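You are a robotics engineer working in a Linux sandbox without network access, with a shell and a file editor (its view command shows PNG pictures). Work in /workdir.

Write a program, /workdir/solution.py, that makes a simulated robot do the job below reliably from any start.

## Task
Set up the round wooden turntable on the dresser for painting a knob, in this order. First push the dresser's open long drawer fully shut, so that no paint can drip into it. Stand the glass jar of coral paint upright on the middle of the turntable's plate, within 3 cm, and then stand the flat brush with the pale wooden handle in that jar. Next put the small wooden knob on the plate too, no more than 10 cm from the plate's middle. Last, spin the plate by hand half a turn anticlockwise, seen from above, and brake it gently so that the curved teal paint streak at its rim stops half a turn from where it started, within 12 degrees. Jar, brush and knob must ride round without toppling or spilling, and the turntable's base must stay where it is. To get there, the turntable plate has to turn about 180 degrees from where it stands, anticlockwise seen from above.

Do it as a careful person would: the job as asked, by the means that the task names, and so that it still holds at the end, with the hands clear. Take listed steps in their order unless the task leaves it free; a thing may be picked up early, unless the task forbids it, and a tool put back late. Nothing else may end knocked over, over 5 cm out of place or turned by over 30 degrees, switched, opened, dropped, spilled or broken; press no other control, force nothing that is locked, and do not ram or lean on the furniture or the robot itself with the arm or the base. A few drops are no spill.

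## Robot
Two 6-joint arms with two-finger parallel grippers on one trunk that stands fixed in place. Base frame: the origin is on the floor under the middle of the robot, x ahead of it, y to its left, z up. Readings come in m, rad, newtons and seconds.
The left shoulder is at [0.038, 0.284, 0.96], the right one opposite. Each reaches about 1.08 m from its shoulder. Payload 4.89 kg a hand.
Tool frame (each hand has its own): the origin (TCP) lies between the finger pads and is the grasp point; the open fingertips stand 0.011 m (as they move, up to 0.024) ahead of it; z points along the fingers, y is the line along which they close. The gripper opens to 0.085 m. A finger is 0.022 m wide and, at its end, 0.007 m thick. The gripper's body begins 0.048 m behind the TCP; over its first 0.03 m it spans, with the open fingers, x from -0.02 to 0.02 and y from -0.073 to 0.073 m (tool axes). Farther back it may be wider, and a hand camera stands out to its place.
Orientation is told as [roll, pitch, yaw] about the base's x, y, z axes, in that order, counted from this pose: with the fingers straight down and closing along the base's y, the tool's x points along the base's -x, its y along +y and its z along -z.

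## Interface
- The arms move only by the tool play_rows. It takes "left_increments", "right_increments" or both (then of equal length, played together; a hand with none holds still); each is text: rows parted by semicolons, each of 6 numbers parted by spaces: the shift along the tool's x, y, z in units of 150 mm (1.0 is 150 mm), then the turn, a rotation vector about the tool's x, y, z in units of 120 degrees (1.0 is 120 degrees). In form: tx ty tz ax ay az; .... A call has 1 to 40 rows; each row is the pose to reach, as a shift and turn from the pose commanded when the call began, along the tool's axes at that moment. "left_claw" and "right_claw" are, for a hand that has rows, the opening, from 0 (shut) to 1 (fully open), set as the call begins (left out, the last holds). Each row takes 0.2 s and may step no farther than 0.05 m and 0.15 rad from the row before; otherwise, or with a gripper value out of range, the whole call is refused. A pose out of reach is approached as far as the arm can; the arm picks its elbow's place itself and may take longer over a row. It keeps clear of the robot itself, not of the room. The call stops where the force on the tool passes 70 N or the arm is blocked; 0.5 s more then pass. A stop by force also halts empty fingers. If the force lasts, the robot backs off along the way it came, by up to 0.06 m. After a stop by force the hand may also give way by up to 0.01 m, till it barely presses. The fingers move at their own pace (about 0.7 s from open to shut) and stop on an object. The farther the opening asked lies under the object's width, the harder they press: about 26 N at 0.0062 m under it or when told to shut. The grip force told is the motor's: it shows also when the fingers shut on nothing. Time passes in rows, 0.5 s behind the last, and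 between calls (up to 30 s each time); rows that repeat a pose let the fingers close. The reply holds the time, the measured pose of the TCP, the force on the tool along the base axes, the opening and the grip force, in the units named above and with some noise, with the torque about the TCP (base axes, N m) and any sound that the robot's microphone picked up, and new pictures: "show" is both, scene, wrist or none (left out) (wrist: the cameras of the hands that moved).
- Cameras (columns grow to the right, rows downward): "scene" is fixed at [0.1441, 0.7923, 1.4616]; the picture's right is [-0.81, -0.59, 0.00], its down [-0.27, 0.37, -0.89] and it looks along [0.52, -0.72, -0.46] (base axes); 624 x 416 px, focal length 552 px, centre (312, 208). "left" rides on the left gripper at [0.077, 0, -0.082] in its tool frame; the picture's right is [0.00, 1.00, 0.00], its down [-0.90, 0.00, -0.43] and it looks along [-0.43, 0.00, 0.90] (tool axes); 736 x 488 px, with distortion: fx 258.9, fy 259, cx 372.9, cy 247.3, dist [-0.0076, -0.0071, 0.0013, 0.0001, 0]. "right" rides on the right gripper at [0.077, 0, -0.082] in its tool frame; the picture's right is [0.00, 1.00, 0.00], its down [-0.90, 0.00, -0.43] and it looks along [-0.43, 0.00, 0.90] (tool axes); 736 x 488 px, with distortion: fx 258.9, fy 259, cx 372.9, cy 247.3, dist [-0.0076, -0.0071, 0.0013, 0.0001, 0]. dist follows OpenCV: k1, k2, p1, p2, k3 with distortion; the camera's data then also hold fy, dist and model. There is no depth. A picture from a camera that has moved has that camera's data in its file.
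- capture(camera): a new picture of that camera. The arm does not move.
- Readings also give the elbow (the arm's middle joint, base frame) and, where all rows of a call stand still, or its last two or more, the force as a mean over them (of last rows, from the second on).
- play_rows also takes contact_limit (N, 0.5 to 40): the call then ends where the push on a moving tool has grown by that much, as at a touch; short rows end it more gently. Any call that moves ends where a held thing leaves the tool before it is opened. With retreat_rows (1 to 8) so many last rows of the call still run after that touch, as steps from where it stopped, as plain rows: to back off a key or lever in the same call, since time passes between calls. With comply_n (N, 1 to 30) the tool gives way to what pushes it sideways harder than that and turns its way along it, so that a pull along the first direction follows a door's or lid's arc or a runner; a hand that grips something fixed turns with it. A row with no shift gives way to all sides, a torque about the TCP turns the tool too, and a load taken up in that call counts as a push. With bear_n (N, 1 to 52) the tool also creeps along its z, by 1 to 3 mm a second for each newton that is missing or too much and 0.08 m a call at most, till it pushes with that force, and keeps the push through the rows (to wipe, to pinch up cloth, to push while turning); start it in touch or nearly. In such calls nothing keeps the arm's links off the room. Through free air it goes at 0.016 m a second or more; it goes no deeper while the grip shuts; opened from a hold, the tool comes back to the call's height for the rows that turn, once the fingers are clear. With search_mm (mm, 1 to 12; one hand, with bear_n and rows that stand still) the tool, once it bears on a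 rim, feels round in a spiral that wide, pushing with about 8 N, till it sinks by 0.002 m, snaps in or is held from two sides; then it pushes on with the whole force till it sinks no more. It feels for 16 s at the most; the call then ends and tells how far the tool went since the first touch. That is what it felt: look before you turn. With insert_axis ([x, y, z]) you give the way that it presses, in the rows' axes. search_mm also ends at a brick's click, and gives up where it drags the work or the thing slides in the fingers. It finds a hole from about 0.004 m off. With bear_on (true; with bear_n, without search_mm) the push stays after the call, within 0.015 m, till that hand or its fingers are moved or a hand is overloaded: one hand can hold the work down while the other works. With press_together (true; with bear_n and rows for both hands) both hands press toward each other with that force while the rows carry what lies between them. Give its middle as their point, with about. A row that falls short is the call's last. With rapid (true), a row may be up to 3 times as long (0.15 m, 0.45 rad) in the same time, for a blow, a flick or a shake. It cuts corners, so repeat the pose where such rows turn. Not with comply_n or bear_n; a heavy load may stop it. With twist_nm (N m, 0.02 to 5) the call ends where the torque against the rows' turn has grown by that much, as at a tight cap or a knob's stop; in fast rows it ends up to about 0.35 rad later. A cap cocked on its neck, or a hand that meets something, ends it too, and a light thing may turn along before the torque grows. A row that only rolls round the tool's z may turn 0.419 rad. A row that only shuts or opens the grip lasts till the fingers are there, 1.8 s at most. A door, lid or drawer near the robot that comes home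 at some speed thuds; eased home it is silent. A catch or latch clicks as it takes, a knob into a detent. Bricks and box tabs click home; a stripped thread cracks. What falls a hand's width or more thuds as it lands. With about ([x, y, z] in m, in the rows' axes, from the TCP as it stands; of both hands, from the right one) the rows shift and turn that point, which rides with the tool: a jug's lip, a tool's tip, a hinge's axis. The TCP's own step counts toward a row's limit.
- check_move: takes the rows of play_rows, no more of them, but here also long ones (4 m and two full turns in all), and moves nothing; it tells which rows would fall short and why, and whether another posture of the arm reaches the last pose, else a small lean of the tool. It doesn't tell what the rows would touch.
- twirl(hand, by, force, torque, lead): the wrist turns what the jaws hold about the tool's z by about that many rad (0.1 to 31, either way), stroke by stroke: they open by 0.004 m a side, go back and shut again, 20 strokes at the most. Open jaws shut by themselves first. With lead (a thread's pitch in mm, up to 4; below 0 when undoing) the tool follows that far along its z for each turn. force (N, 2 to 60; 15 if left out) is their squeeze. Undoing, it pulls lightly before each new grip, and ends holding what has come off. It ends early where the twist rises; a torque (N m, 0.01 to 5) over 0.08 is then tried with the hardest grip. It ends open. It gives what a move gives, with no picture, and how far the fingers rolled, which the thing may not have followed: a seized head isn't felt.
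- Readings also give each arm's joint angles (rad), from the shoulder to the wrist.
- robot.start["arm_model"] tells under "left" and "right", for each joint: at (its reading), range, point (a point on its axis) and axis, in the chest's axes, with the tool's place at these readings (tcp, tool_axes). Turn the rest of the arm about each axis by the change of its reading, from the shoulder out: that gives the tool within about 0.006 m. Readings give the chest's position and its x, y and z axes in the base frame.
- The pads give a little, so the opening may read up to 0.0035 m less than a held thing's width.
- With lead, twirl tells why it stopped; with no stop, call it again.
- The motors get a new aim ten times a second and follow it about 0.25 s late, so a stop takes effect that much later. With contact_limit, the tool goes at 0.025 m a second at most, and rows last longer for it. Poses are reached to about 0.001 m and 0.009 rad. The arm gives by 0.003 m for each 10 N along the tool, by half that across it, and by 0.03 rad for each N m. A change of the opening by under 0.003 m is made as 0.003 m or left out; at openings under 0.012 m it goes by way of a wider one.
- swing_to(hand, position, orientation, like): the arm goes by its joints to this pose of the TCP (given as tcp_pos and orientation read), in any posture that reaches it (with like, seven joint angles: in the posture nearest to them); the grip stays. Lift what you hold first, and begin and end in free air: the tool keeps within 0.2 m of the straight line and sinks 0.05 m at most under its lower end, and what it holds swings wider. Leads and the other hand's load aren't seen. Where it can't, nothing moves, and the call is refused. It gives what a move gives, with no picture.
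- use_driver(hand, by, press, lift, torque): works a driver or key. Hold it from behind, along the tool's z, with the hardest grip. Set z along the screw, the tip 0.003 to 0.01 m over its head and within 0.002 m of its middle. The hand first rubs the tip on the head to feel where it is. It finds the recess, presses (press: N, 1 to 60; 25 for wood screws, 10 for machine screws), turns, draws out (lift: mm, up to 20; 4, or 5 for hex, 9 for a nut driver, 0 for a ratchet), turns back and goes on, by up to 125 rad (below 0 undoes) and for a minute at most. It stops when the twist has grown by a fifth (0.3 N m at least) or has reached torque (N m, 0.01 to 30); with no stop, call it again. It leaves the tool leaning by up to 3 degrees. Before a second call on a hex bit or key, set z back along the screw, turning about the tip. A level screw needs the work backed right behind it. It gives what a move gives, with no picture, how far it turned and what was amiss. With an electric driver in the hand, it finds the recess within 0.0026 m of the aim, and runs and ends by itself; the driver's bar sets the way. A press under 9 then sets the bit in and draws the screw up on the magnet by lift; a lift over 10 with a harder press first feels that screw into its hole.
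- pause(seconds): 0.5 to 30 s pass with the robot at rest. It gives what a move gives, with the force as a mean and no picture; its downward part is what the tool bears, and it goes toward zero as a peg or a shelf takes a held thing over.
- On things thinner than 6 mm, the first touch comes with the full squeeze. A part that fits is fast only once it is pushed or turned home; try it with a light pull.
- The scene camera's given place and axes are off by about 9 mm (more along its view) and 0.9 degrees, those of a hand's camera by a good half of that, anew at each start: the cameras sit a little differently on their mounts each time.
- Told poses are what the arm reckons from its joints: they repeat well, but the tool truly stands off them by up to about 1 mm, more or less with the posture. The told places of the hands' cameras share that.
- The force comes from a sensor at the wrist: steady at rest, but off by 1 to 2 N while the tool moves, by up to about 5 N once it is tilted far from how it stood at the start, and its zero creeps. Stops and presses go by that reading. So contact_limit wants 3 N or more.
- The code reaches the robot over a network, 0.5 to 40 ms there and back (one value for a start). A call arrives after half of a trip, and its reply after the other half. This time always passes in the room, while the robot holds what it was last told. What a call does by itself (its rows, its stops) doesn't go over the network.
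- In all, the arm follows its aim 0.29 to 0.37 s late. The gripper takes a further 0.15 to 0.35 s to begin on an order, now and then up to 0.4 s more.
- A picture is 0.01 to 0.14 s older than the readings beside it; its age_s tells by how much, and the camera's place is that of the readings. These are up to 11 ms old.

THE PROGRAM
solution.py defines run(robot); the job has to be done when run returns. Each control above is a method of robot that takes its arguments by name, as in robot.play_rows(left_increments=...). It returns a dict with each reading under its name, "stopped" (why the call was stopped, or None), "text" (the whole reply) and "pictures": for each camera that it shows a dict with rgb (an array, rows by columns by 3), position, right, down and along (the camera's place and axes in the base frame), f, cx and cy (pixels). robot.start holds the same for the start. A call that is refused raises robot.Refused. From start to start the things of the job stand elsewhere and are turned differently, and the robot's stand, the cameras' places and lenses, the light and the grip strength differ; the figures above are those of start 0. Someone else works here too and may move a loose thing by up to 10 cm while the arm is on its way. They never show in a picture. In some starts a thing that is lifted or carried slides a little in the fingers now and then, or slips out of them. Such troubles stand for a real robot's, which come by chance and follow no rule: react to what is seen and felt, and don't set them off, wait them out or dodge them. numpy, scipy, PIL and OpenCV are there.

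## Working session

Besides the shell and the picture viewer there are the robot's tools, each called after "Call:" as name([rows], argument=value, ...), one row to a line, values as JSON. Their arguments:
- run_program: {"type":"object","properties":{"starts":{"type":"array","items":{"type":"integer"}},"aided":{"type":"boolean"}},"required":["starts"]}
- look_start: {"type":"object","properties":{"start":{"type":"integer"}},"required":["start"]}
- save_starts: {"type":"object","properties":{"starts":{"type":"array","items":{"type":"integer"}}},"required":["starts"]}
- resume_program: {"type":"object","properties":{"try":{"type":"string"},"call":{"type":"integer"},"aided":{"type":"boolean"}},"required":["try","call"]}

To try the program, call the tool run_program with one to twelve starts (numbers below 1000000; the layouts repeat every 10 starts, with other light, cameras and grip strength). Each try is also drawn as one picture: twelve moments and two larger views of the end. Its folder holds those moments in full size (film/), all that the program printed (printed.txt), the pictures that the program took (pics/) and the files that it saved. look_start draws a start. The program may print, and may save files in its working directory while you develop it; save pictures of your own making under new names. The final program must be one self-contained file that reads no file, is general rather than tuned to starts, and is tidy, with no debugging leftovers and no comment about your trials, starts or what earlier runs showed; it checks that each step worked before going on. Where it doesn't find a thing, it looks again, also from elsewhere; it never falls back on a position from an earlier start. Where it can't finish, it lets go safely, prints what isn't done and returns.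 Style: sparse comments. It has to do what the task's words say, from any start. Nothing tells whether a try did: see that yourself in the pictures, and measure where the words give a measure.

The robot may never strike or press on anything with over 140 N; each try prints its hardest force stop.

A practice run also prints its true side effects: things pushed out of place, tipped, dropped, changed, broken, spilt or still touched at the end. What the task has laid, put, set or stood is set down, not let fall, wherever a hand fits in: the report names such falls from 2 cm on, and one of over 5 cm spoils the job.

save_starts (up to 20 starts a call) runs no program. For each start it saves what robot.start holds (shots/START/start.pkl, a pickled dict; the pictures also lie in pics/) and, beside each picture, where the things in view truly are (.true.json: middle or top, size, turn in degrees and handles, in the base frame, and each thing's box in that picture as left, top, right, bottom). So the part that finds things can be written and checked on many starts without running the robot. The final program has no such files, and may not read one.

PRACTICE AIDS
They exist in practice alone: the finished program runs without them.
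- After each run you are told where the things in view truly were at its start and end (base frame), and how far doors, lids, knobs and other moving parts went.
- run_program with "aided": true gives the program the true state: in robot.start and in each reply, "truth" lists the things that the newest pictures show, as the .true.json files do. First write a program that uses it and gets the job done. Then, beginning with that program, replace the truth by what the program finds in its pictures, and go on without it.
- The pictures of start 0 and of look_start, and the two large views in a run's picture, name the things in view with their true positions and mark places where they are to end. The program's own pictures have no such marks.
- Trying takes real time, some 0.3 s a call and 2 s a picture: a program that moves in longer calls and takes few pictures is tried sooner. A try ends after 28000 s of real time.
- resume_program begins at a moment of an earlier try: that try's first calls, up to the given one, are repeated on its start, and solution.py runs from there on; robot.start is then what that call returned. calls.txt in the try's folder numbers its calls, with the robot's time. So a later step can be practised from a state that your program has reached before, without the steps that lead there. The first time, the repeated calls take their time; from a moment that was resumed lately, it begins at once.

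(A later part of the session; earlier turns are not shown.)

```bash
cd /workdir/dev; cat p6_job.py
```

```text
# ---------------------------------------------------------------- the job

# Poses of the left hand for looking over the dresser: place, yaw, tilt and roll. The right one mirrors them.
SURVEY = [((0.44, 0.25, 1.24), 0, 20, 0), ((0.62, 0.20, 1.16), 20, 5, 0), ((0.70, 0.28, 1.17), 0, 15, 55),
          ((0.80, 0.22, 1.20), 0, 25, 0), ((0.58, 0.30, 1.10), -15, 50, 0)]
SECOND_SURVEY = [((0.52, 0.42, 1.22), -10, 10, 0), ((0.72, 0.40, 1.20), -30, 15, 0), ((0.74, 0.22, 1.24), 0, 15, -40),
                 ((0.40, 0.20, 1.15), 0, 5, 0)]
SPOTTERS = {"jar": spot_jar, "knob": spot_knob, "brush": spot_brush}


def survey_pose(hand, place, yaw, tilt, roll):
    return tool(np.multiply(place, (1, hand.side, 1)), deg(yaw) * hand.side, deg(tilt), deg(roll) * hand.side)


class Job:
    def __init__(self, robot):
        readings, self.mounts = dict(robot.start), {name: np.eye(4) for name in HANDS}
        self.hands = [Hand(name, robot, readings, self.mounts) for name in HANDS]
        self.top = self.plate = self.drawer = self.marks = None
        self.places, self.clutter = {}, np.zeros((0, 4))
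        if DEBUG: JOB.append(self)

    # ---- what stands where

    def survey(self):
        """Calibrate the hand cameras and find the dresser and what is on it."""
        views = []
        for poses in (SURVEY, SECOND_SURVEY):
            for p in poses:
                move_together(self.hands, [survey_pose(h, *p) for h in self.hands])
                views += [h.look() for h in self.hands]
            z = calibrate(views, self.mounts)
            self.top = z and find_top(views, z)
            self.plate = find_plate(views, self.top) if self.top else None
            self.drawer = find_drawer(views, self.top) if self.top else None
            if self.plate is not None and self.drawer is not None:
                break
        else:
            raise Trouble("the dresser, its open drawer or the turntable can't be made out")
        self.marks = paint_marks(views, self.plate)
        for name in ("jar", "brush"):
            self.note(name, self.find_on_top(name, views))
        self.clutter = find_clutter(views, self.top, self.covers())
        self.note("knob", self.find_on_top("knob", views))
        move_together(self.hands, [h.home for h in self.hands])

    def covers(self, *without):
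        """Point sets of the things that may hide others."""
        things = {n: apply(T, np.vstack([p for p, _ in SHAPES[n]])) for n, T in self.places.items()}
        things["plate"] = PLATE[0][0] + self.plate
        return [points for name, points in things.items() if name not in without]

    def find_on_top(self, name, views):
        grid, covers = self.top.grid(0.003), self.covers(name)
        free = (self.top.inset(grid.xy) > 0.008) & (grid.distance(self.plate) > PLATE_RADIUS - 0.02)
        if len(self.clutter):
            free &= cKDTree(self.clutter[:, :2]).query(grid.xy, distance_upper_bound=0.02)[0] > 0.018
        rough, score = SPOTTERS[name](views, grid, self.top.z, free, covers)
        if DEBUG: print("   spot", name, score)
        return refine(name, rough, views, covers) if score > 0.4 else None

    def find_on_plate(self, name, views):
        grid, covers = Grid(self.plate, PLATE_RADIUS + BRUSH_HALF, 0.003), self.covers(name, "plate")
        if name == "knob":
            return knob_on_plate(views, self.plate, covers)
        rough, score = SPOTTERS[name](views, grid, self.plate[2], grid.distance(self.plate) < PLATE_RADIUS, covers)
        if DEBUG: print("   spot on plate", name, score)
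        return refine(name, rough, views, covers) if score > 0.5 else None

    def note(self, name, found):
        """Keep the pose at which a thing was found, or forget its place; returns whether it was found."""
        if DEBUG: compare(name, found)
        self.places.pop(name, None)
        if found is not None:
            self.places[name] = found
        return found is not None

    def locate(self, name, views):
        return self.note(name, self.find_on_top(name, views)) or self.note(name, self.find_on_plate(name, views))

    def confirm(self, name, views):
        """Check a thing at the place where it is thought to be."""
        if self.support(self.places[name]) == "plate":
            return self.note(name, self.find_on_plate(name, views))
        return self.note(name, refine(name, self.places[name], views, self.covers(name)))

    def tour(self):
        """Look over the dresser again; yields the pictures so far after each pose."""
        views = []
        for p in SURVEY[:4] + SECOND_SURVEY:
            for hand in self.hands:
                if self.try_travel(hand, survey_pose(hand, *p), 0.085):
                    views.append(hand.look())
            if len(views) > 2:
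                yield views

    def search(self, name):
        if not any(self.locate(name, views) for views in self.tour()):
            raise Trouble(f"the {name} is nowhere to be seen")

    def support(self, place):
        return "plate" if place[2, 3] > self.top.z + PLATE_RISE - 0.005 else "top"

    def solids(self, hand, *without, places=None, parked=True):
        """What this hand has to keep clear of; the other hand counts as parked or as where it is."""
        frame, depth, side = self.top.frame, self.top.depth, self.top.width / 2
        other = self.other(hand)
        solids = {
            "top": box(frame, (0, -side, -0.04), (depth, side, 0)),
            "front": box(frame, (0.012, -side, -1), (depth, side, -0.04)),
            "wall": box(frame, (depth, -3, -1), (depth + 1, 3, 2)),
            "side table": box(frame, (-0.3, -3, -1), (depth, -side - 0.01, 0.1)),
            "stand": box(np.eye(4), (-1, -0.6, 0), (0.17, 0.6, 0.8)),
            "plate": post(self.plate - Z * PLATE_THICK, PLATE_RADIUS, PLATE_THICK),
            "other": beads(other.body(other.home if parked else other.aim) + (0, 0, 0, 0.025)),
        }
        if self.drawer is not None:
            solids["drawer"] = box(frame, (self.drawer[0] - 0.035, -side, -1), (0, side, self.drawer[1]))
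        if len(self.clutter):
            solids["clutter"] = beads(self.clutter)
        for name, T in (places or self.places).items():
            solids[name] = post(T[:3, 3], JAR_RADIUS, JAR_HEIGHT) if name == "jar" else beads(carried(T, BALLS[name]))
        return {name: solid for name, solid in solids.items() if name not in without}

    # ---- getting about

    def other(self, hand):
        return self.hands[hand is self.hands[0]]

    def try_travel(self, hand, goal, opening=None):
        opening = hand.opening if opening is None else opening
        if max(gap(hand.aim, goal)) < 0.003 and opening == hand.opening:
            return True
        planner = Planner(hand, self.solids(hand, parked=False), max(opening, hand.opening))
        way = planner.route(hand.aim, goal)
        if way is not None:
            hand.move(*way, opening=opening)
        return way is not None

    def travel(self, hand, goal, opening=None):
        if not self.try_travel(hand, goal, opening):
            raise Trouble(f"the {hand.name} arm finds no free way")

    def park(self, hand):
        self.travel(hand, hand.home, 0.085)

    def watch(self, hand, point, along=None):
        """A picture of point by an idle hand, if possible taken along the given level direction."""
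        def unwelcome(yaw, distance):
            askew = 0 if along is None else 1 - abs(heading(yaw) @ along)
            return askew * 2 + abs(wrap(yaw - hand.toward(point) + deg(25) * hand.side)) / 2 + distance * 3

        options = itertools.product(hand.toward(point) + np.radians(np.arange(-75, 76, 15)), (0.36, 0.44, 0.52))
        planner = Planner(hand, self.solids(hand, parked=False), 0.085)
        for yaw, distance in sorted(options, key=lambda o: unwelcome(*o)):
            T = tool(point, yaw, deg(20))
            T = shifted(T, -T[:3, :3] @ (CAMERA[:3, 3] + distance * CAMERA[:3, 2]))
            if planner.room(T) > 0.04 and self.try_travel(hand, T, 0.085):
                break
        return hand.look()

    def inspect(self):
        """Pictures of the turntable from both sides."""
        return [self.watch(hand, self.plate + Z * 0.04) for hand in self.hands]

    # ---- moving a thing

    def complete(self, name, hand, grip, targets, limit=math.inf):
        """The cheapest plan that begins with this grip and costs less than limit, or None."""
        place = self.places[name]
        solids, held = self.solids(hand, name), inverse(place) @ grip.pose
        empty = Planner(hand, solids, grip.opening)
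        loaded = Planner(hand, solids, grip.width, carried(inverse(held), BALLS[name]))
        under = (self.support(place),)
        cost = grip.cost + tightness(empty.room(grip.pose, under))
        if cost >= limit or empty.line(approach(grip), under, 0.002) < 0.002:
            return None
        options, first = [], hand.reach(grip.pose)
        for extra, goal in targets(hand, place, grip):
            last = hand.reach(goal @ held) if cost + extra < limit else None
            if last is not None:
                room = empty.room(goal @ held, (self.support(goal),), last)
                options.append((cost + extra + tightness(room) + 0.15 * np.abs(last - first).max(), goal))
        for cost, goal in sorted((o for o in options if o[0] < limit), key=lambda o: o[0])[:8]:
            at, on = goal @ held, (self.support(goal),)
            down = [T @ held for T in descent(goal)]
            if is_standing_brush(goal):
                lifted = shifted(grip.pose, Z * 0.045)
                way = loaded.clears([grip.pose, lifted], under, 0) and loaded.route(lifted, down[0])
                carry, away = way and [lifted, *way], [at @ pose(p=(0, 0, -0.05)), shifted(at @ pose(p=(0, 0, -0.1)), Z * 0.03)]
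            else:
                paths = level_paths(grip.pose, at)
                carry = next((p for p in paths if loaded.clears(p, under)), None)
                away = approach(grip._replace(pose=at))[1::-1]
            if carry and empty.line([*down, at, *away], on, 0.002) >= 0.002:
                return Plan(cost, hand, grip, goal, carry, away)
        return None

    def plan(self, name, targets):
        grips = [(hand, grip) for hand in self.hands for grip in GRIPS[name](hand, self.places[name])]
        best = None
        for hand, grip in sorted(grips, key=lambda g: g[1].cost):
            limit = best.cost - 0.1 if best else math.inf
            if grip.cost < limit and hand.reach(grip.pose) is not None:
                best = self.complete(name, hand, grip, targets, limit) or best
        return best

    def recheck(self, name, plan, targets):
        """Look at the thing: the plan made to fit its place, or None where it has moved or gone."""
        before = self.places[name]
        if not self.confirm(name, [plan.hand.look()]):
            return None
        shift, turned = gap(before, self.places[name])
        if shift > 0.012 or turned > 0.15:
            return None
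        grip = plan.grip._replace(pose=self.places[name] @ inverse(before) @ plan.grip.pose)
        return self.complete(name, plan.hand, grip, targets)

    def pick(self, name, targets):
        """Grip the thing; returns the plan for it, or None where no grip leads to one of the targets."""
        for _ in range(7):
            if name not in self.places:
                self.search(name)
            plan = self.plan(name, targets)
            if DEBUG: describe(name, plan)
            if plan is None:
                return None
            hand, far = plan.hand, approach(plan.grip)[0]
            self.park(self.other(hand))
            self.travel(hand, far, plan.grip.opening)
            plan = self.recheck(name, plan, targets)
            if plan is None:
                continue
            hand.move(approach(plan.grip)[1], step=0.025)
            plan = self.recheck(name, plan, targets)
            if plan is not None and self.close_on(name, plan):
                return plan
            hand.move(far, step=0.025)
        raise Trouble(f"the {name} can't be gripped")

    def close_on(self, name, plan):
        hand, grip = plan.hand, plan.grip
        near = approach(grip)[1]
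        hand.move(near, step=0.02)
        touched = hand.feel(grip.pose, force=5, step=0.004)
        if not touched or gap(hand.aim, grip.pose)[0] < 0.004:
            if touched:
                hand.move(shifted(hand.aim, Z * 0.003))
            width = hand.set_fingers(0)
            if max(0.002, grip.width - 0.007) < width < grip.width + 0.007:
                hand.holds, hand.grip = name, inverse(self.places.pop(name)) @ hand.aim
                return True
            hand.set_fingers(grip.opening)
        hand.move(near, step=0.015)
        return False

    def check_hold(self, hand):
        """Make sure that the thing is still held, and see how it now sits in the fingers."""
        if hand.read("opening") < 0.002:
            raise Slipped(f"the {hand.holds} slipped out of the fingers")
        views = [hand.look()]
        if DEBUG: compare(hand.holds, hand.aim @ inverse(hand.grip))

    def put(self, plan):
        """Carry the held thing to its place, set it down by touch and let go."""
        hand, name = plan.hand, plan.hand.holds
        hand.move(plan.carry[0], step=0.012, ease=True)
        hand.move(*plan.carry[1:], step=0.03, ease=True)
        self.check_hold(hand)
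        at, (over, *down) = plan.place @ hand.grip, [T @ hand.grip for T in descent(plan.place)]
        hand.move(over, step=0.02)
        hand.feel(*down, step=0.005) or hand.feel(shifted(at, -Z * 0.012))
        if DEBUG: print("  set down", name, (hand.aim[:3, 3] - at[:3, 3]) * 1000)
        self.places[name] = hand.aim @ inverse(hand.grip)
        hand.holds = None
        hand.set_fingers(plan.grip.opening)
        hand.move(*plan.away, step=0.02, ease=True)

    def bring(self, name, targets):
        """Move a thing to one of the targets; returns False where it can't be planned."""
        for _ in range(4):
            plan = self.pick(name, targets)
            if plan is None:
                return False
            try:
                self.put(plan)
                return True
            except Slipped as slip:
                print(f"{slip}; fetching it again")
                hand = plan.hand
                hand.holds = None
                hand.set_fingers(plan.grip.opening)
                if DEBUG: hand.look()
                self.try_travel(hand, shifted(hand.aim @ pose(p=(0, 0, -0.06)), Z * 0.06), 0.085)
        raise Trouble(f"the {name} keeps slipping")

    # ---- the steps

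    def at_drawer(self, x, y, yaw, first_tilt):
        """Tool pose with the shut fingertips at x and y in the top's frame, level with the drawer's front."""
        tilt = np.interp(x, (self.drawer[0] - 0.04, 0), (first_tilt, deg(38)))
        return self.top.frame @ tool((x, y, self.drawer[1] - 0.05), yaw, tilt) @ pose(p=(0, 0, -tip_ahead(0)))

    def plan_push(self):
        options = []
        for hand, y, yaw, tilt in itertools.product(self.hands, (0.02, 0.08), (0, 25), (38, 30, 22, 16)):
            way = (y * hand.side, -deg(yaw) * hand.side, deg(tilt))
            before = self.at_drawer(self.drawer[0] - 0.07, *way)
            path = [shifted(before, Z * 0.45), before, *(self.at_drawer(x, *way) for x in (-0.07, -0.035, 0, 0.02))]
            room = Planner(hand, self.solids(hand, "drawer"), 0).line(path, ("front",))
            if DEBUG and 0: print(hand.name, y, yaw, tilt, room)
            options.append((tightness(room - 0.005) + y + yaw / 100 + (38 - tilt) / 50, hand, way, path[0], before))
        best = min(options, key=lambda o: o[0])
        if DEBUG: print("  drawer", self.drawer, best[0], best[1].name, best[2])
        if best[0] == math.inf:
            raise Trouble("the drawer is out of reach")
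        return best[1:]

    def shut_drawer(self):
        hand, way, above, before = self.plan_push()
        tip = self.at_drawer
        self.travel(hand, above, 0)
        hand.move(before)
        reached = lambda: apply(inverse(self.top.frame) @ hand.tcp, [0, 0, tip_ahead(0)])[0]
        stopped = hand.play([tip(x, *way) for x in np.arange(0.004, self.drawer[0] - 0.07, -0.007)[::-1]])
        lag, shut = 0.004 - reached(), False
        for x in np.arange(0.007, 0.07, 0.003):
            if stopped or shut:
                break
            stopped = hand.play([tip(x, *way)])
            shut = x - reached() > lag + 0.004
        shut = shut and reached() > -0.003
        if DEBUG: print("  drawer pushed", reached(), lag, hand.read("contact_force"))
        hand.move(tip(min(reached(), 0) - 0.03, *way), before, step=0.02)
        hand.move(above, opening=0.085)
        views = [hand.look(), self.other(hand).look()]
        self.drawer = find_drawer(views, self.top)
        if not shut or self.drawer is not None:
            raise Trouble("the drawer doesn't shut")

    def jar_is_set(self, views):
        return self.note("jar", self.find_on_plate("jar", views)) and np.linalg.norm(self.places["jar"][:3, 3] - self.plate) < 0.018

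    def set_jar(self):
        targets = lambda hand, place, grip: upright_places(hand, place, grip, [(0, self.plate)])
        for _ in range(3):
            if not self.bring("jar", targets):
                raise Trouble("the jar is out of reach")
            if self.jar_is_set(self.inspect()):
                return
        raise Trouble("the jar doesn't stand on the middle of the plate")

    def brush_stands(self, views):
        return self.note("brush", find_brush_in_jar(views, self.places["jar"][:3, 3], self.covers("brush", "plate", "jar")))

    def handy_places(self):
        """Places on the top where the brush lies free and one of the hands can grip it with ease."""
        planners = [Planner(hand, self.solids(hand, "brush"), 0.047) for hand in self.hands]
        solids = self.solids(self.hands[0], "brush", "top", "front", "other").values()
        now, found = self.places["brush"], []
        spots = self.top.grid(0.045).points(self.top.z + BRUSH_THICK / 2).reshape(-1, 3)
        for spot, by in itertools.product(spots, np.radians([0, 30, -30, 60, -60, 90, -90])):
            T = pose(turn(Z, by) @ now[:3, :3], spot)
            body = apply(T, BALLS["brush"][:, :3])
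            if self.top.inset(body).min() > 0.02 and min(f(body).min() for f in solids) > 0.035:
                grip = next(brush_grips(None, T))
                if any(p.line(approach(grip), ("top",), 0.015) > 0.015 for p in planners):
                    found.append((np.dot(gap(now, T), (2, 0.3)), T))
        return found

    def stand_brush(self):
        targets = lambda hand, place, grip: brush_places(hand, self.places["jar"][:3, 3])
        for _ in range(4):
            if self.bring("brush", targets):
                views = self.inspect()
                self.jar_is_set(views)
                if self.brush_stands(views):
                    return
            else:
                places = self.handy_places()
                if not self.bring("brush", lambda *_: places):
                    raise Trouble("the brush is out of reach")
        raise Trouble("the brush doesn't stand in the jar")

    def knob_is_set(self, views):
        return self.note("knob", self.find_on_plate("knob", views)) and np.linalg.norm(self.places["knob"][:3, 3] - self.plate) < 0.093

    def set_knob(self):
        def targets(hand, place, grip):
            near = bearing(hand.arm.base - self.plate)
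            spots = [(abs(a) / 120, self.plate + 0.078 * heading(near + deg(a))) for a in range(-120, 121, 30)]
            return upright_places(hand, place, grip, spots)

        for _ in range(3):
            if not self.bring("knob", targets):
                raise Trouble("the knob is out of reach")
            if self.knob_is_set(self.inspect()):
                return
        raise Trouble("the knob doesn't stand on the plate")

    def spun(self, T, angle):
        return pose(p=self.plate) @ pose(turn(Z, angle)) @ pose(p=-self.plate) @ T

    def stroke(self, angle):
        """Lead the plate round by a fingertip that rides on it, easing in and out."""
        angles, options = np.linspace(0, angle, int(abs(angle) / 0.25) + 2), []
        for hand in self.hands:
            scenes = [self.solids(hand, places={n: self.spun(T, a) for n, T in self.places.items()}) for a in angles]
            for swing, tilt in itertools.product(range(-90, 91, 15), (10, 20)):
                a = bearing(hand.arm.base - self.plate) - angle / 2 + deg(swing)
                T = tool(self.plate + 0.125 * heading(a), a + math.pi, deg(tilt)) @ pose(p=(0, 0, -tip_ahead(0)))
                room = min(Planner(hand, s, 0).room(self.spun(T, b), ("plate",)) for s, b in zip(scenes, angles))
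                options.append((tightness(room - 0.005) + abs(swing) / 150 + tilt / 50, hand, T))
        cost, hand, T = min(options, key=lambda o: o[0])
        if DEBUG: print("  stroke", math.degrees(angle), cost, hand.name, T[:3, 3])
        if cost == math.inf:
            raise Trouble("no finger can reach the plate")
        self.park(self.other(hand))
        self.travel(hand, shifted(T @ pose(p=(0, 0, -0.05)), Z * 0.02), 0)
        hand.move(shifted(T, Z * 0.014), step=0.02)
        if not hand.feel(shifted(T, -Z * 0.008)):
            raise Trouble("the finger doesn't meet the plate")
        start = hand.aim
        hand.play([start] * 3, bear_n=6)
        s = np.linspace(0, 1, int(np.clip(abs(angle) * 16, 6, 38)) + 1)[1:]
        hand.play([self.spun(start, angle * v) for v in [*(s * s * (3 - 2 * s)), 1, 1]], bear_n=6)
        self.places = {n: self.spun(T, angle) for n, T in self.places.items()}
        hand.move(shifted(hand.aim, Z * 0.015), step=0.005)
        hand.move(shifted(hand.aim @ pose(p=(0, 0, -0.05)), Z * 0.01), step=0.02)

    def angle_left(self, views):
        turned = turned_since(self.marks, paint_marks(views, self.plate, self.covers("plate")))
        if turned is None:
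            raise Trouble("the paint streak can't be made out")
        return math.pi - wrap(turned - deg(120)) - deg(120)

    def spin_plate(self):
        for _ in range(5):
            views = self.inspect()
            left = self.angle_left(views)
            if DEBUG: print("  angle left", math.degrees(left))
            if abs(left) < deg(4):
                break
            self.stroke(left)
        else:
            raise Trouble("the streak doesn't stop half a turn on")
        if not (self.jar_is_set(views) and self.brush_stands(views) and self.knob_is_set(views)):
            raise Trouble("jar, brush and knob haven't all kept their places")

    def withdraw(self):
        """Set down whatever is still held and take both hands away."""
        for hand in self.hands:
            with contextlib.suppress(Trouble):
                if self.top is not None and self.plate is not None:
                    self.park(hand)


def run(robot):
    job = Job(robot)
    steps = [("look over the dresser", job.survey), ("shut the drawer", job.shut_drawer),
             ("stand the jar on the plate", job.set_jar), ("stand the brush in the jar", job.stand_brush),
             ("put the knob on the plate", job.set_knob), ("spin the plate half a turn", job.spin_plate)]
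    try:
        while steps:
            steps[0][1]()
            print("Done:", steps.pop(0)[0])
    except (Trouble, robot.Refused) as trouble:
        if DEBUG: import traceback; traceback.print_exc(file=_out)
        print(f"Stopped: {trouble}. Not done: {', '.join(name for name, _ in steps)}.")
    job.withdraw()
```

```bash
cd /workdir/dev; cat p4_plan.py p5_grip.py
```

```text
# ---------------------------------------------------------------- keeping clear

def box(frame, low, high):
    back, middle, half = inverse(frame), np.add(low, high) / 2, np.subtract(high, low) / 2

    def distance(points):
        d = np.abs(apply(back, points) - middle) - half
        return np.linalg.norm(np.maximum(d, 0), axis=1) + np.minimum(d.max(1), 0)
    return distance


def post(foot, radius, height):
    def distance(points):
        out = np.linalg.norm(points[:, :2] - foot[:2], axis=1) - radius
        up = np.abs(points[:, 2] - foot[2] - height / 2) - height / 2
        return np.hypot(np.maximum(out, 0), np.maximum(up, 0)) + np.minimum(np.maximum(out, up), 0)
    return distance


def beads(balls):
    return lambda points: (cdist(points, balls[:, :3]) - balls[:, 3]).min(1)


def carried(T, balls):
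    return np.column_stack([apply(T, balls[:, :3]), balls[:, 3]])


def chain(a, b, radius, count):
    return np.column_stack([np.linspace(a, b, count), np.full(count, radius)])


# Bodies as rows of x, y, z and radius.
BALLS = {
    "jar": np.array([[*p, 0.004] for p in round_shape((0.038, 0.004), (0.038, 0.04), (0.038, 0.081), count=16)]),
    "knob": np.array([[0, 0, 0.019, 0.017], [0, 0, 0.010, 0.010]]),
    "brush": np.vstack([chain((-0.099, 0, 0), (0.0, 0, 0), 0.008, 9)]
                       + [chain((0.02, y, 0), (0.099, y, 0), 0.008, 7) for y in (-0.012, 0.012)]),
}
PALM = np.array([(0, 0, -0.068, 0.022), (0, 0, -0.105, 0.044), (0, 0, -0.135, 0.044),
                 (0.084, 0, -0.095, 0.035), (0.055, 0, -0.122, 0.022)])


@functools.lru_cache(None)
def finger_balls(opening):
    tip, y = tip_ahead(opening), opening / 2
    side = [(x * wide, y + out, tip - back, r) for x in (-1, 1) for wide, out, back, r in
            ((0.008, 0.0045, 0.003, 0.003), (0.008, 0.005, 0.014, 0.004), (0.007, 0.009, 0.025, 0.006),
             (0.005, 0.014, 0.037, 0.009), (0.005, 0.022, 0.051, 0.009))]
    side += [(0, y + 0.015, -0.042, 0.018), (0, 0.03 + 0.6 * y, -0.063, 0.022)]
    return np.vstack([side, np.multiply(side, (1, -1, 1, 1))])


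def arm_balls(arm):
    """For each joint from the shoulder's lift on, the link that it moves."""
    p, n, z = arm.point, arm.axis[1], arm.tcp[:3, 2]
    upper_end = p[2] + n * ((p[1] - p[2]) @ n)
    return {1: np.vstack([chain((p[1] + upper_end) / 2, upper_end, 0.062, 4), [[*upper_end, 0.08]]]),
            2: np.vstack([[[*p[2], 0.075]], chain(p[2], p[3], 0.052, 8)]),
            3: chain(p[3] - 0.025 * unit(p[4] - p[3]), p[4], 0.057, 4),
            4: chain(p[4] - 0.015 * unit(arm.wrist - p[4]), arm.wrist, 0.057, 3),
            5: chain(arm.wrist - 0.025 * z, arm.wrist + 0.08 * z, 0.054, 3)}


class Planner:
    """Checks poses and paths of one hand, with its opening and load, against a set of solids."""

    def __init__(self, hand, solids, opening, load=np.zeros((0, 4))):
        self.hand, self.solids = hand, solids
        self.front = np.vstack([finger_balls(opening), load])

    def room(self, T, touching=(), q=None):
        """Least clearance at T, or -1 out of reach. Fingers and load may meet the solids named in touching."""
        q = self.hand.reach(T) if q is None else q
        if q is None:
            return -1.0
        balls, n = np.vstack([carried(T, self.front), carried(T, PALM), self.hand.balls(q)]), len(self.front)
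        return min((f(balls[:, :3]) - balls[:, 3])[n if name in touching else 0:].min() for name, f in self.solids.items())

    def line(self, path, touching=(), wanted=0.0):
        """Least clearance along straight moves through path; gives up once it is under wanted."""
        least, before = 1.0, None
        for T in [path[0], *resample(path, 0.015, 0.1)]:
            q = self.hand.reach(T)
            if q is None or (before is not None and np.abs(q - before).max() > 0.5):
                return -1.0
            least, before = min(least, self.room(T, touching, q)), q
            if least < wanted:
                break
        return least

    def clears(self, path, under, growth=0.1):
        """Whether a load that is lifted off the solids named in under gets along path with a growing margin."""
        first = self.room(path[0], under) - 0.003
        return self.line(path, under, -0.02) > -0.02 and all(
            self.room(T, under) >= min(0.015, first + growth * gap(path[0], T)[0]) for T in resample(path, 0.012, 0.1))

    def route(self, start, goal):
        """Poses of a free way from start to goal by the joints, or None."""
        hand, arm = self.hand, self.hand.arm
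        first, last = arm.solve(start, arm.rest), hand.reach(goal)
        if first is None or last is None:
            return None
        at_first, at_last = self.room(start, q=first) - 0.003, self.room(goal) - 0.003

        def raised(T, up, back):
            return shifted(T, Z * up - back * heading(hand.toward(T[:3, 3])))

        def free(q):
            T = arm.forward(q)
            wanted = min(0.025, at_first + 0.2 * gap(T, start)[0], at_last + 0.2 * gap(T, goal)[0])
            return self.room(T, q=q) >= wanted

        ways = [[]]
        for by in ((0.05, 0.02), (0.12, 0.05), (0.2, 0.16)):
            ways += [[raised(start, *by)], [raised(goal, *by)], [raised(start, *by), raised(goal, *by)]]
        ways += [[hand.home], [raised(start, 0.12, 0.05), hand.home, raised(goal, 0.12, 0.05)]]
        for way in ways:
            stops = [first, *map(hand.reach, way), last]
            if any(q is None for q in stops):
                continue
            qs = [q for a, b in zip(stops, stops[1:]) for q in np.linspace(a, b, int(np.abs(b - a).max() / 0.05) + 2)[1:]]
            if all(map(free, qs)):
                return [*map(arm.forward, qs[:-1]), goal]
        return None


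# ---------------------------------------------------------------- hands

class Slipped(Trouble):
    """The held thing has left the fingers."""


class Hand:
    """Moves one arm and keeps track of the pose it was last told."""

    def __init__(self, name, robot, readings, mounts):
        self.name, self.robot, self.readings, self.mounts = name, robot, readings, mounts
        chest = pose(Rotation.from_matrix(np.array(readings["chest axes"]).T).as_matrix(), readings["chest position"])
        self.arm = Arm(readings["arm_model"][name], chest)
        self.links = arm_balls(self.arm)
        self.side = 1 if name == "left" else -1
        self.home = tool((0.44, 0.38 * self.side, 1.3), deg(-35) * self.side, deg(20))
        self.aim, self.opening = self.tcp, 0.085
        self.holds, self.grip = None, None

    def read(self, key):
        return np.array(self.readings[f"{self.name}_{key}"])

    @property
    def tcp(self):
        return pose(Rotation.from_euler("xyz", self.read("orientation")).as_matrix() @ FINGERS_DOWN, self.read("tcp_pos"))

    @property
    def joints(self):
        return self.read("joint angles")[Arm.REAL]

    def toward(self, p):
        """The heading in which the fingers best lean to reach p."""
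        return bearing(np.asarray(p) - self.arm.base) + deg(10) * self.side

    def reach(self, T):
        """Joint angles for T that keep away from the stretched elbow and the flat wrist."""
        q = self.arm.solve(T, self.arm.rest)
        return q if q is not None and q[2] > 0.24 and 0.3 < abs(q[4]) < 2.8 else None

    def balls(self, q):
        frames = self.arm.frames(q)
        return np.vstack([carried(frames[k], balls) for k, balls in self.links.items()])

    def body(self, T):
        q = self.arm.solve(T, self.arm.rest)
        gripper = carried(T, np.vstack([PALM, finger_balls(self.opening)]))
        return np.vstack([self.balls(self.joints if q is None else q), gripper])

    def rows(self, poses):
        steps = [inverse(self.aim) @ T for T in poses]
        return "; ".join(" ".join(f"{v:.5f}" for v in (*S[:3, 3] / 0.15, *rotvec(S[:3, :3]) / deg(120))) for S in steps)

    def note(self, poses, stopped):
        """Update the aim after a call with these rows."""
        if not stopped:
            self.aim = poses[-1]
        elif "row's line" in stopped:
            here = self.tcp
            self.aim = min(resample([self.aim, *poses], 0.0004, 0.004), key=lambda T: np.dot(gap(T, here), (1, 0.02)))
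        else:
            self.aim = self.tcp

    def play(self, poses, opening=None, **options):
        """Play poses as rows; returns why the arm stopped early, or None."""
        if opening is not None:
            self.opening = opening
            options[f"{self.name}_claw"] = opening / 0.085
        for i in range(0, len(poses), 40):
            part = poses[i:i + 40]
            reply = self.robot.play_rows(**{f"{self.name}_increments": self.rows(part)}, **options)
            self.readings.update(reply)
            self.note(part, reply["stopped"])
            if DEBUG: print("     .", self.name[0], reply["time"], self.tcp[:3, 3], self.read("contact_force"), self.read("opening"), (reply["stopped"] or "")[:75], reply.get("sound") or "")
            if self.holds and "left the tool" in (reply["stopped"] or ""):
                raise Slipped(f"the {self.holds} slipped out of the fingers")
            if reply["stopped"]:
                return reply["stopped"]
        return None

    def move(self, *path, step=0.04, opening=None, ease=False):
        """Move through free air."""
        self.settle(self.play(resample([self.aim, *path], step, 3.5 * step, ease), opening))

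    def settle(self, stopped):
        off, turned = gap(self.aim, self.tcp)
        if stopped or off > 0.02 or turned > 0.1:
            self.play(resample([self.aim, self.tcp], 0.04, 0.12))
            raise Trouble(f"the {self.name} arm didn't get to its place ({stopped or 'out of reach'})")
        if off > 0.002 or turned > 0.012:
            self.aim = self.tcp

    def feel(self, *path, force=4, step=0.002):
        """Move along path until something is touched; returns whether it was."""
        return self.play(resample([self.aim, *path], step, 0.03), contact_limit=force) is not None

    def set_fingers(self, opening):
        self.play([self.aim], opening)
        return float(self.read("opening"))

    def look(self):
        reply = self.robot.capture(camera=self.name)
        if DEBUG: record(self, reply)
        return View(self.name, reply["pictures"][self.name], self.mounts, float(self.read("opening")))


def move_together(hands, goals):
    count = max(len(resample([h.aim, g], 0.04, 0.12)) for h, g in zip(hands, goals))
    paths = [resample([h.aim, g], 0.04, 0.12, count=count) for h, g in zip(hands, goals)]
    reply = hands[0].robot.play_rows(**{f"{h.name}_increments": h.rows(p) for h, p in zip(hands, paths)})
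    hands[0].readings.update(reply)
    for h, p in zip(hands, paths):
        h.note(p, reply["stopped"])
    for h in hands:
        h.settle(reply["stopped"])


# ---------------------------------------------------------------- ways to grip and to set down

# cost: how unwelcome the choice is; width: what the shut fingers should read; rise: the height from
# which the open fingers come straight down.
Grip = collections.namedtuple("Grip", "cost pose width opening rise")
# carry leads from the grip to a pose over the place where the thing is set; away leads off from there.
Plan = collections.namedtuple("Plan", "cost hand grip place carry away")


def finger_drop(R, opening):
    """How far the lowest corner of the fingertips lies under the TCP."""
    return -tip_ahead(opening) * R[2, 2] + 0.011 * abs(R[2, 0]) + (opening / 2 + 0.004) * abs(R[2, 1])


def grip_at(point, R, width, lowest):
    """Tool pose with the pads at point and the fingertips reaching down to the height lowest."""
    z = lowest + finger_drop(R, width)
    ahead = min((z - point[2]) / -R[2, 2], 0.016)
    return pose(R, [*(point[:2] - ahead * R[:2, 2]), z])


def jar_grips(hand, place):
    """The jar is as wide as the gripper opens, so it is pinched by its wall."""
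    foot = place[:3, 3]
    for tilt, swing, side in itertools.product((10, 20, 30, 38, 45), (0, -25, 25, -50, 50, -80, 80), (1, -1)):
        yaw = hand.toward(foot) + deg(swing)
        wall = foot + side * 0.038 * heading(yaw + math.pi / 2) + Z * (JAR_HEIGHT - 0.016)
        G = grip_at(wall, tool(foot, yaw, deg(tilt))[:3, :3], 0.005, foot[2] + JAR_HEIGHT - 0.033)
        yield Grip(tilt / 30 + abs(swing) / 80, G, 0.006, 0.030, 0.048)


def knob_grips(hand, place):
    foot = place[:3, 3]
    for tilt, swing, opening in itertools.product((10, 20, 30, 38, 45), (0, -25, 25, -50, 50, -80, 80), (0.06, 0.046)):
        R = tool(foot, hand.toward(foot) + deg(swing), deg(tilt))[:3, :3]
        G = grip_at(foot + Z * 0.021, R, 0.033, foot[2] + 0.003)
        yield Grip(abs(tilt - 20) / 30 + abs(swing) / 80 + (opening < 0.05), G, 0.033, opening, 0.045)


def brush_grips(hand, place):
    stations = ((-0.045, 0.025, 0.0), (-0.02, 0.023, 0.3), (-0.075, 0.024, 0.6), (0.04, 0.036, 1.0))
    for (x, width, cost), tilt, roll, lean, spare in itertools.product(
            stations, (15, 0, 30, -15, 42, -30, -42), (0, math.pi), (0, 12, -12), (0.022, 0.012)):
        R = place[:3, :3] @ turn(X, deg(lean)) @ tool((0, 0, 0), 0, deg(tilt), roll)[:3, :3]
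        point = apply(place, [x, 0, 0])
        G = grip_at(point, R, width, point[2] - BRUSH_THICK / 2 + 0.002)
        cost += abs(tilt - 10) / 50 + abs(lean) / 12 + 0.5 * (spare < 0.02) + 0.2 * (roll > 0)
        yield Grip(cost, G, width, width + spare, 0.035)


GRIPS = {"jar": jar_grips, "knob": knob_grips, "brush": brush_grips}


def approach(grip):
    """Poses from which the hand looks at the thing, first from farther off, and the grip itself."""
    near = shifted(grip.pose, Z * grip.rise)
    return [near @ pose(p=(0, 0, -0.08)), near, grip.pose]


def tightness(room):
    """Cost of a small clearance."""
    return math.inf if room < 0.002 else max(0.0, 0.03 / (room + 0.008) - 0.8)


def upright_places(hand, place, grip, spots):
    """Places for a round thing that is turned about the upright only, each with its cost."""
    yaw = bearing(grip.pose[:3, 2])
    for (cost, spot), swing in itertools.product(spots, (0, -25, 25, -50, 50, -80, 80)):
        by = wrap(hand.toward(spot) + deg(swing) - yaw)
        yield cost + abs(swing) / 160 + abs(by) / 4, pose(turn(Z, by) @ place[:3, :3], spot)


def brush_places(hand, jar):
    """The brush leans away from the gripper, so that it comes to rest on the rim and not in the palm."""
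    for lean, swing in itertools.product((31, 24), range(-165, 181, 15)):
        azimuth = hand.toward(jar) + deg(swing)
        yield abs(lean - 31) / 10 + abs(swing) / 180, shifted(leaning_brush(jar, azimuth, deg(lean)), -0.004 * heading(azimuth))


def is_standing_brush(place):
    return place[2, 0] < -0.5


def descent(place):
    """Poses by which a thing comes down to just over its place; the brush enters the jar in the middle."""
    if not is_standing_brush(place):
        return [shifted(place, Z * 0.02), shifted(place, Z * 0.012)]
    inward = -0.018 * heading(bearing(place[:3, 0]))
    return [shifted(place, inward + Z * (JAR_HEIGHT + 0.02)), shifted(place, inward + Z * 0.053), shifted(place, Z * 0.012)]


def level_paths(start, goal):
    """Ways from start to over goal that keep a thing upright and as low as they can."""
    low = shifted(start, Z * 0.012)
    for up, flat in [(0.02, s) for s in (0.8, 0.65, 0.5, 0.35, 0.2, 0)] + [(0.06, 0), (0.11, 0)]:
        over = shifted(goal, Z * 0.02)
        height = max(goal[2, 3], start[2, 3]) + up
        at = lambda s, z: shifted(blend(low, over, s), Z * (z - blend(low, over, s)[2, 3]))
        yield [low, at(flat, low[2, 3]), at(flat * 1.15, height), at(1, height), over]
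```

```bash
cd /workdir/dev; cat p3_see.py
```

```text
# ---------------------------------------------------------------- finding things

PLATE_RADIUS, PLATE_RISE, PLATE_THICK = 0.150, 0.036, 0.016
JAR_RADIUS, JAR_HEIGHT, JAR_FLOOR = 0.042, 0.085, 0.007
KNOB_RADIUS, KNOB_HEIGHT = 0.017, 0.030
BRUSH_HALF, BRUSH_THICK = 0.107, 0.016


def round_shape(*levels, count=24):
    return np.array([r * heading(a) + [0, 0, z] for r, z in levels
                     for a in np.arange(count) * 2 * math.pi / count])


def flat_shape(*stations):
    """Stations along x, each with its half width and half thickness."""
    return np.array([(x, w * c, t * s) for x, w, t in stations
                     for c, s in ((1, .3), (.7, 1), (-.7, 1), (-1, .3), (-1, -.3), (-.7, -1), (.7, -1), (1, -.3))])


# Convex parts with their colours. Jar and knob have their origin at the foot, the brush in its
# middle with x toward the bristles.
PLATE = [(round_shape((PLATE_RADIUS, -PLATE_THICK), (PLATE_RADIUS - 0.001, 0), count=60), "tan")]
JAR = [(round_shape((0.036, 0.001), (0.040, 0.007), (0.0405, JAR_HEIGHT - 0.001), count=36), "coral")]
KNOB = [(round_shape((0.011, 0.001), (KNOB_RADIUS, 0.022), (0.015, 0.027), (0.009, KNOB_HEIGHT)), "tan")]
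BRUSH = [(flat_shape((-0.107, .004, .003), (-0.097, .010, .005), (-0.055, .013, .007), (-0.008, .0105, .006)), "tan"),
         (flat_shape((-0.007, .0105, .006), (0.019, .017, .007)), "tan"),
         (flat_shape((0.021, .018, .007), (0.061, .018, .007)), "grey"),
         (flat_shape((0.063, .018, .006), (0.105, .0205, .005)), "dark")]
SHAPES = {"jar": JAR, "knob": KNOB, "brush": BRUSH}


def ramp(x, zero, one):
    return np.clip((x - zero) / (one - zero), 0, 1)


def classes(view):
    """How far each pixel belongs to each colour class, from 0 to 1."""
    if view.classes is None:
        rgb = blur(view.rgb, 0.6)
        warm, yellow, light = colours(rgb)
        wood = yellowness(rgb)
        if wood.mean() > 0.01:
            warm = warm - np.clip(np.median(warm[wood]) - 0.25, -0.1, 0.1)
        light = light - (np.median(light[wood]) if wood.mean() > 0.01 else np.percentile(light, 75))
        lit, top = ramp(light, -1.0, -0.65), ramp(yellow, 0.50, 0.74)
        red = ramp(warm - 0.35 * yellow, 0.17, 0.30)
        coral = red * ramp(light, -1.5, -1.1)
        view.classes = {
            "yellow": top * (1 - red),
            "coral": cv2.morphologyEx(coral, cv2.MORPH_CLOSE, np.ones((5, 5))),
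            "tan": (1 - top) * ramp(yellow, 0.08, 0.18) * ramp(warm, 0.0, 0.08) * (1 - red) * lit,
            "grey": ramp(yellow, 0.35, 0.15) * ramp(warm, 0.18, 0.08) * lit,
            "dark": ramp(light, -0.45, -0.8) * (1 - top),
            "handle": np.maximum(coral, (1 - top) * ramp(yellow, 0.2, 0.3) * lit),
            "shade": ramp(light, -0.35, -0.7),
            "teal": ramp(warm, -0.1, -0.4) * ramp(light, -1.5, -1.1),
        }
    return view.classes


def unhidden(view, covers):
    """Mask of the pixels behind neither the gripper nor one of the given point sets."""
    mask = view.clear.astype(np.uint8)
    for points in covers:
        cv2.fillConvexPoly(mask, view.hull(apply(inverse(view.place), points)), 0)
    return cv2.erode(mask, np.ones((3, 3))).astype(np.float32)


def layers(views, points, images, covers=()):
    """Each picture's values at the points, and their weights. Surfaces seen at a low angle look pale and count less."""
    values, weights = [], []
    for v, image in zip(views, images):
        both, seen = v.sample(points, np.dstack([image, unhidden(v, covers)]).astype(np.float32))
        away = v.eye - points
        values.append(both[..., 0])
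        weights.append(both[..., 1] * seen * ramp(away[..., 2] / np.linalg.norm(away, axis=-1), 0.3, 0.55))
    return np.array(values), np.array(weights, np.float32)


def chart(views, points, colour, covers=()):
    """A colour's evidence (-1 to 1) at the points, and how many pictures see each."""
    values, weights = layers(views, points, [2 * classes(v)[colour] - 1 for v in views], covers)
    return (values * weights).sum(0) / np.maximum(weights.sum(0), 0.4), weights.sum(0)


def ring_mean(image, cell, inner, outer):
    n = int(outer / cell) + 1
    r = np.hypot(*np.mgrid[-n:n + 1, -n:n + 1]) * cell
    kernel = ((r >= inner) & (r <= outer)).astype(np.float32)
    return cv2.filter2D(image, -1, kernel / kernel.sum(), borderType=cv2.BORDER_CONSTANT)


def best_cell(grid, score):
    at = np.unravel_index(np.argmax(score), score.shape)
    return grid.place(at), score[at]


class Silhouette:
    """Scores poses of a shape by the colour evidence that its outline encloses in some pictures."""

    def __init__(self, shape, views, covers=()):
        self.shape, self.sums = shape, []
        for v in views:
            known = unhidden(v, covers)
            sums = {}
            for colour in {c for _, c in shape}:
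                both = np.dstack([(2 * classes(v)[colour] - 1) * known, known])
                sums[colour] = np.cumsum(np.pad(both, ((1, 1), (1, 1), (0, 0))), 1)
            self.sums.append((v, sums))

    def enclosed(self, T, pictures=None):
        """For each part the sums of evidence, of pixels in sight and of all pixels (Green's theorem)."""
        total = np.zeros((len(self.shape), 3))
        for view, sums in pictures or self.sums:
            for part, (points, colour) in zip(total, self.shape):
                a = cv2.convexHull(view.project(apply(T, points)).astype(np.float32))[:, 0]
                if a.min() < -999:
                    part[2] += 1000
                    continue
                edge = np.roll(a, -1, 0) - a
                n = int(np.clip(np.abs(edge[:, 1]).max() / 2, 2, 30))
                at = a[:, None] + edge[:, None] * ((np.arange(n) + 0.5) / n)[:, None]
                values = cv2.remap(sums[colour], (at + (0.5, 1)).astype(np.float32), None, cv2.INTER_LINEAR,
                                   borderMode=cv2.BORDER_REPLICATE)
                part += edge[:, 1] @ np.dstack([values, at[..., 0]]).mean(1)
        return total

    def fit(self, place, steps, rounds=5):
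        """Pattern search over the arguments of place. Gives the pose, and for each part its mean
        evidence and its share in sight."""
        steps, x = np.array(steps, float), np.zeros(len(steps))
        moves = np.eye(len(x))
        moves = [*moves, *(a + s * b for a, b in itertools.combinations(moves, 2) for s in (1, -1))]
        shares = [s[1] / max(s[2], 1) for s in (self.enclosed(place(*x), [p]).sum(0) for p in self.sums)]
        pictures = [p for p, share in zip(self.sums, shares) if share >= 0.8 * max(shares)]
        best = self.enclosed(place(*x), pictures)
        for _ in range(rounds):
            for _ in range(12):
                before = best
                for move in (s * m * steps for m in moves for s in (1, -1)):
                    trial = self.enclosed(place(*(x + move)), pictures)
                    if trial[:, 0].sum() > best[:, 0].sum():
                        x, best = x + move, trial
                if best is before:
                    break
            steps /= 2
        return place(*x), best[:, 0] / np.maximum(best[:, 1], 1), best[:, 1] / np.maximum(best[:, 2], 1)


class Top:
    """The dresser's top: frame has its origin at the middle of the front edge, x toward the wall."""

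    def __init__(self, frame, depth, width):
        self.frame, self.depth, self.width = frame, depth, width
        self.z = frame[2, 3]
        self.middle = apply(frame, [depth / 2, 0, 0])

    def inset(self, points):
        """How far points lie within the top's edges."""
        p = (np.asarray(points)[..., :2] - self.frame[:2, 3]) @ self.frame[:2, :2]
        return np.minimum(np.minimum(p[..., 0], self.depth - p[..., 0]), self.width / 2 - np.abs(p[..., 1]))

    def grid(self, cell):
        return Grid(self.middle, np.abs(self.frame[:2, :2]) @ [self.depth / 2, self.width / 2] + 0.03, cell)


def find_top(views, z):
    """The top is the rectangle that is yellow in every picture, but for the things on it."""
    grid = Grid((0.85, 0), (0.5, 0.8), 0.003)
    values, weights = layers(views, grid.points(z), [classes(v)["yellow"] for v in views])
    agreed = blur(np.where(weights > 0.8, values, 1).min(0) * (weights.max(0) > 0.8), 0.7)
    labels, _ = ndimage.label(ndimage.binary_opening(agreed > 0.5, np.ones((5, 5))))
    xy = grid.xy[np.isin(labels, np.flatnonzero(np.bincount(labels.ravel())[1:] > 1000) + 1)]
    if len(xy) < 10000:
        return None

    def edge(ends):
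        crowds = (np.abs(ends[:, None] - ends) < 0.003)
        crowd = crowds[np.argmax(crowds.sum(1))]
        return ends[crowd].mean(), crowd.sum()

    def sides(angle):
        p, out = xy @ turn(Z, angle)[:2, :2], []
        for axis in (0, 1):
            bands = np.round(p[:, 1 - axis] / 0.012).astype(int)
            bands, index = bands - bands.min() + 1, np.unique(bands - bands.min() + 1)
            out += [edge(np.array(end(p[:, axis], bands, index))) for end in (ndimage.minimum, ndimage.maximum)]
        return np.array(out)

    angle = max(np.radians(np.arange(-12, 12.1, 1)), key=lambda a: sides(a)[:, 1].sum())
    angles = angle + np.radians(np.arange(-1, 1.1, 0.2))
    support = np.array([sides(a)[:, 1].sum() for a in angles])
    angle = angles[support > 0.95 * support.max()].mean()
    front, back, right, left = sides(angle)[:, 0] + (-0.001, 0.002, -0.002, 0.002)
    R = turn(Z, angle)
    return Top(pose(R, R @ [front, (left + right) / 2, z]), back - front, left - right)


def find_drawer(views, top):
    """Upper inner edge of an open drawer's front, as (x, z) in the top's frame, or None."""
    xs, zs, ys = np.arange(-0.36, 0.06, 0.004), np.arange(-0.60, -0.08, 0.005), np.linspace(-0.3, 0.3, 21)
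    x, z, y = np.meshgrid(xs, zs, ys, indexing="ij")
    points = apply(top.frame, np.stack([x, y, z], -1)).reshape(len(xs), -1, 3)
    total, count = 0, 0
    for v in views:
        values, seen = v.sample(points, np.dstack([classes(v)["yellow"], classes(v)["shade"]]))
        values, seen = values.reshape(x.shape + (2,)), seen.reshape(x.shape)
        mean = (values * seen[..., None]).sum(2) / np.maximum(seen.sum(2), 1)[..., None]
        contrast = mean[..., 0] * (1 - mean[..., 1]) - mean[..., 1]
        step = (sum(np.roll(contrast, k, 0) - np.roll(contrast, -k, 0) for k in (1, 2)) / 4).clip(0)
        step *= (seen.mean(2) > 0.3) & (np.roll(mean[..., 1], -2, 0) > 0.4)
        step[:2] = step[-2:] = 0
        total, count = total + step, count + (step > 0.3)
    i, k = np.unravel_index(np.argmax(total), total.shape)
    return np.array([xs[i], zs[k]]) if count[i, k] >= 2 else None


def find_plate(views, top):
    grid, z = top.grid(0.004), top.z + PLATE_RISE
    xy, _ = best_cell(grid, ring_mean(chart(views, grid.points(z), "tan")[0], grid.cell, 0.09, PLATE_RADIUS))
    T, quality, share = Silhouette(PLATE, views).fit(lambda x, y: pose(p=[*(xy + (x, y)), z]), (0.004, 0.004))
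    return T[:3, 3] if quality[0] > 0.5 and share[0] > 0.35 else None


def spot_jar(views, grid, z, allowed, covers):
    """Rough pose of the jar standing at height z within the allowed cells, and a score."""
    levels = [ring_mean(chart(views, grid.points(z + h), "coral", covers)[0], grid.cell, 0, 0.036) for h in (0.01, 0.04, 0.07)]
    xy, score = best_cell(grid, np.where(allowed, np.mean(levels, 0), -1))
    return pose(p=[*xy, z]), score


def spot_knob(views, grid, z, allowed, covers):
    head = ring_mean(chart(views, grid.points(z + 0.024), "tan", covers)[0], grid.cell, 0, 0.014)
    wood, count = chart(views, grid.points(z + 0.018), "yellow", covers)
    wood, known = wood * allowed, (count > 0.4) * allowed.astype(np.float32)
    around = ring_mean(wood, grid.cell, 0.025, 0.035) / np.maximum(ring_mean(known, grid.cell, 0.025, 0.035), 0.4)
    xy, score = best_cell(grid, np.where(allowed, np.minimum(head, around) + 0.1 * (head + around), -1))
    return pose(p=[*xy, z]), score - 0.3


def spot_brush(views, grid, z, allowed, covers):
    z += BRUSH_THICK / 2
    charts = {c: chart(views, grid.points(z + 0.003), c, covers)[0] for c in ("tan", "grey", "dark")}
    n, finds = int(BRUSH_HALF / grid.cell) + 3, []
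    for yaw in np.radians(np.arange(0, 360, 5)):
        score = 0
        for colour, evidence in charts.items():
            kernel = np.zeros((2 * n + 1, 2 * n + 1), np.float32)
            for points in (p for p, c in BRUSH if c == colour):
                corners = (points @ turn(Z, yaw).T)[:, [1, 0]] / grid.cell + n
                cv2.fillConvexPoly(kernel, cv2.convexHull(np.round(corners).astype(np.int32)), 1)
            score = score + cv2.filter2D(evidence, -1, kernel / (3 * kernel.sum()), borderType=cv2.BORDER_CONSTANT)
        xy, score = best_cell(grid, np.where(allowed, score, -1))
        finds.append((pose(turn(Z, yaw), [*xy, z]), score))
    return max(finds, key=lambda f: f[1])


def refine(name, rough, views, covers):
    """Pose of a thing near its rough pose on the same level, or None where it isn't there."""
    steps = (0.003, 0.003, 0.03) if name == "brush" else (0.003, 0.003)
    place = lambda x, y, a=0.0: rough @ pose(turn(Z, a), (x, y, 0))
    T, quality, share = Silhouette(SHAPES[name], views, covers).fit(place, steps)
    if DEBUG: print("   refine", name, quality, share)
    if name == "brush":
        return T if quality[0] > 0.5 and share[0] > 0.4 and np.all((quality > -0.55) | (share < 0.5)) else None
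    return T if quality[0] > 0.65 and share[0] > 0.55 else None


def knob_on_plate(views, plate, covers):
    """The knob has the plate's colour and shows only by its shading."""
    grid, reliefs = Grid(plate, PLATE_RADIUS, 0.002), []
    for v in views:
        warm, yellow, light = colours(blur(v.rgb, 0.8))
        plain = cv2.erode(((np.abs(yellow - 0.35) < 0.25) & (np.abs(warm - 0.25) < 0.2)).astype(np.uint8), np.ones((5, 5)))
        reliefs.append(np.minimum(np.abs(light - blur(light, 3)) / 0.04, 1) * plain)
    values, weights = layers(views, grid.points(plate[2] + 0.017), reliefs, covers)
    over_knob = lambda image: ring_mean(image.sum(0), grid.cell, 0, 0.019)
    score = over_knob(values * weights) / np.maximum(over_knob(weights), 0.7)
    xy, score = best_cell(grid, np.where(grid.distance(plate) < PLATE_RADIUS - 0.012, score, -1))
    if DEBUG: print("   knob on plate", score)
    return pose(p=[*xy, plate[2]]) if score > 0.4 else None


def find_clutter(views, top, covers):
    """Balls that fill what else lies on the top."""
    grid = top.grid(0.004)
    wood, count = chart(views, grid.points(top.z + 0.008), "yellow", covers)
    taken = ndimage.binary_opening((wood < -0.2) & (count > 1.5) & (top.inset(grid.xy) > 0.012), np.ones((3, 3)))
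    labels, _ = ndimage.label(taken)
    taken &= (np.bincount(labels.ravel()) * grid.cell ** 2 > 0.0025)[labels]
    radius = np.minimum(ndimage.distance_transform_edt(ndimage.binary_fill_holes(taken)) * grid.cell, 0.022)
    return np.dstack([grid.points(top.z + 0.012), radius])[::3, ::3][radius[::3, ::3] > 0]


def leaning_brush(jar, azimuth, lean):
    """Pose of the brush with its tip on the jar's floor and its underside on the rim."""
    R = turn(Z, azimuth + math.pi) @ turn(Y, math.pi / 2 - lean)
    out = 0.027 - (JAR_HEIGHT - JAR_FLOOR) * math.tan(lean)
    tip = jar + heading(azimuth) * max(out, -0.028) + Z * (JAR_FLOOR + 0.005 * math.sin(lean))
    return pose(R, tip - BRUSH_HALF * R[:, 0])


def find_brush_in_jar(views, jar, covers):
    shape = Silhouette([(BRUSH[0][0], "handle")], views, covers)
    tries = itertools.product(np.radians(np.arange(0, 360, 6)), np.radians(np.arange(6, 42, 4)))
    a, lean = max(tries, key=lambda t: shape.enclosed(leaning_brush(jar, *t))[0, 0])
    T, quality, share = shape.fit(lambda da, dl, x, y: shifted(leaning_brush(jar, a + da, lean + dl), (x, y, 0)),
                                  (0.05, 0.03, 0.002, 0.002), 3)
    if DEBUG: print("   brush in jar", math.degrees(a), math.degrees(lean), T[:3, 3], quality, share)
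    return T if quality[0] > 0.3 and share[0] > 0.5 else None


def paint_marks(views, plate, covers=()):
    """The teal marks on the plate by radius and angle, and which of those cells are in sight."""
    radii, angles = np.arange(0.05, 0.146, 0.003), np.radians(np.arange(360))
    points = plate + radii[:, None, None] * np.array([heading(a) for a in angles])
    values, weights = layers(views, points, [classes(v)["teal"] for v in views], covers)
    weights *= 1 - layers(views, points, [classes(v)["dark"] for v in views])[0]
    return blur((values * weights).sum(0) / np.maximum(weights.sum(0), 0.5), 1.0), (weights.sum(0) > 0.5).astype(float)


def turned_since(before, now):
    """Angle by which the marks have turned, or None where they don't match."""
    (a, seen_a), (b, seen_b) = before, now
    slide = lambda p, q: np.fft.irfft(np.conj(np.fft.rfft(p)) * np.fft.rfft(q)).sum(0)
    score = slide(a, b) / np.sqrt(np.maximum(slide(a * a, seen_b), 0.15 * (a * a).sum() + 1)
                                  * np.maximum(slide(seen_a, b * b), 1))
    best = np.argmax(score)
    if DEBUG: print("   marks", best, score[best], np.roll(score, -best)[15:-15].max())
    return deg(best) if score[best] > 0.6 else None
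```

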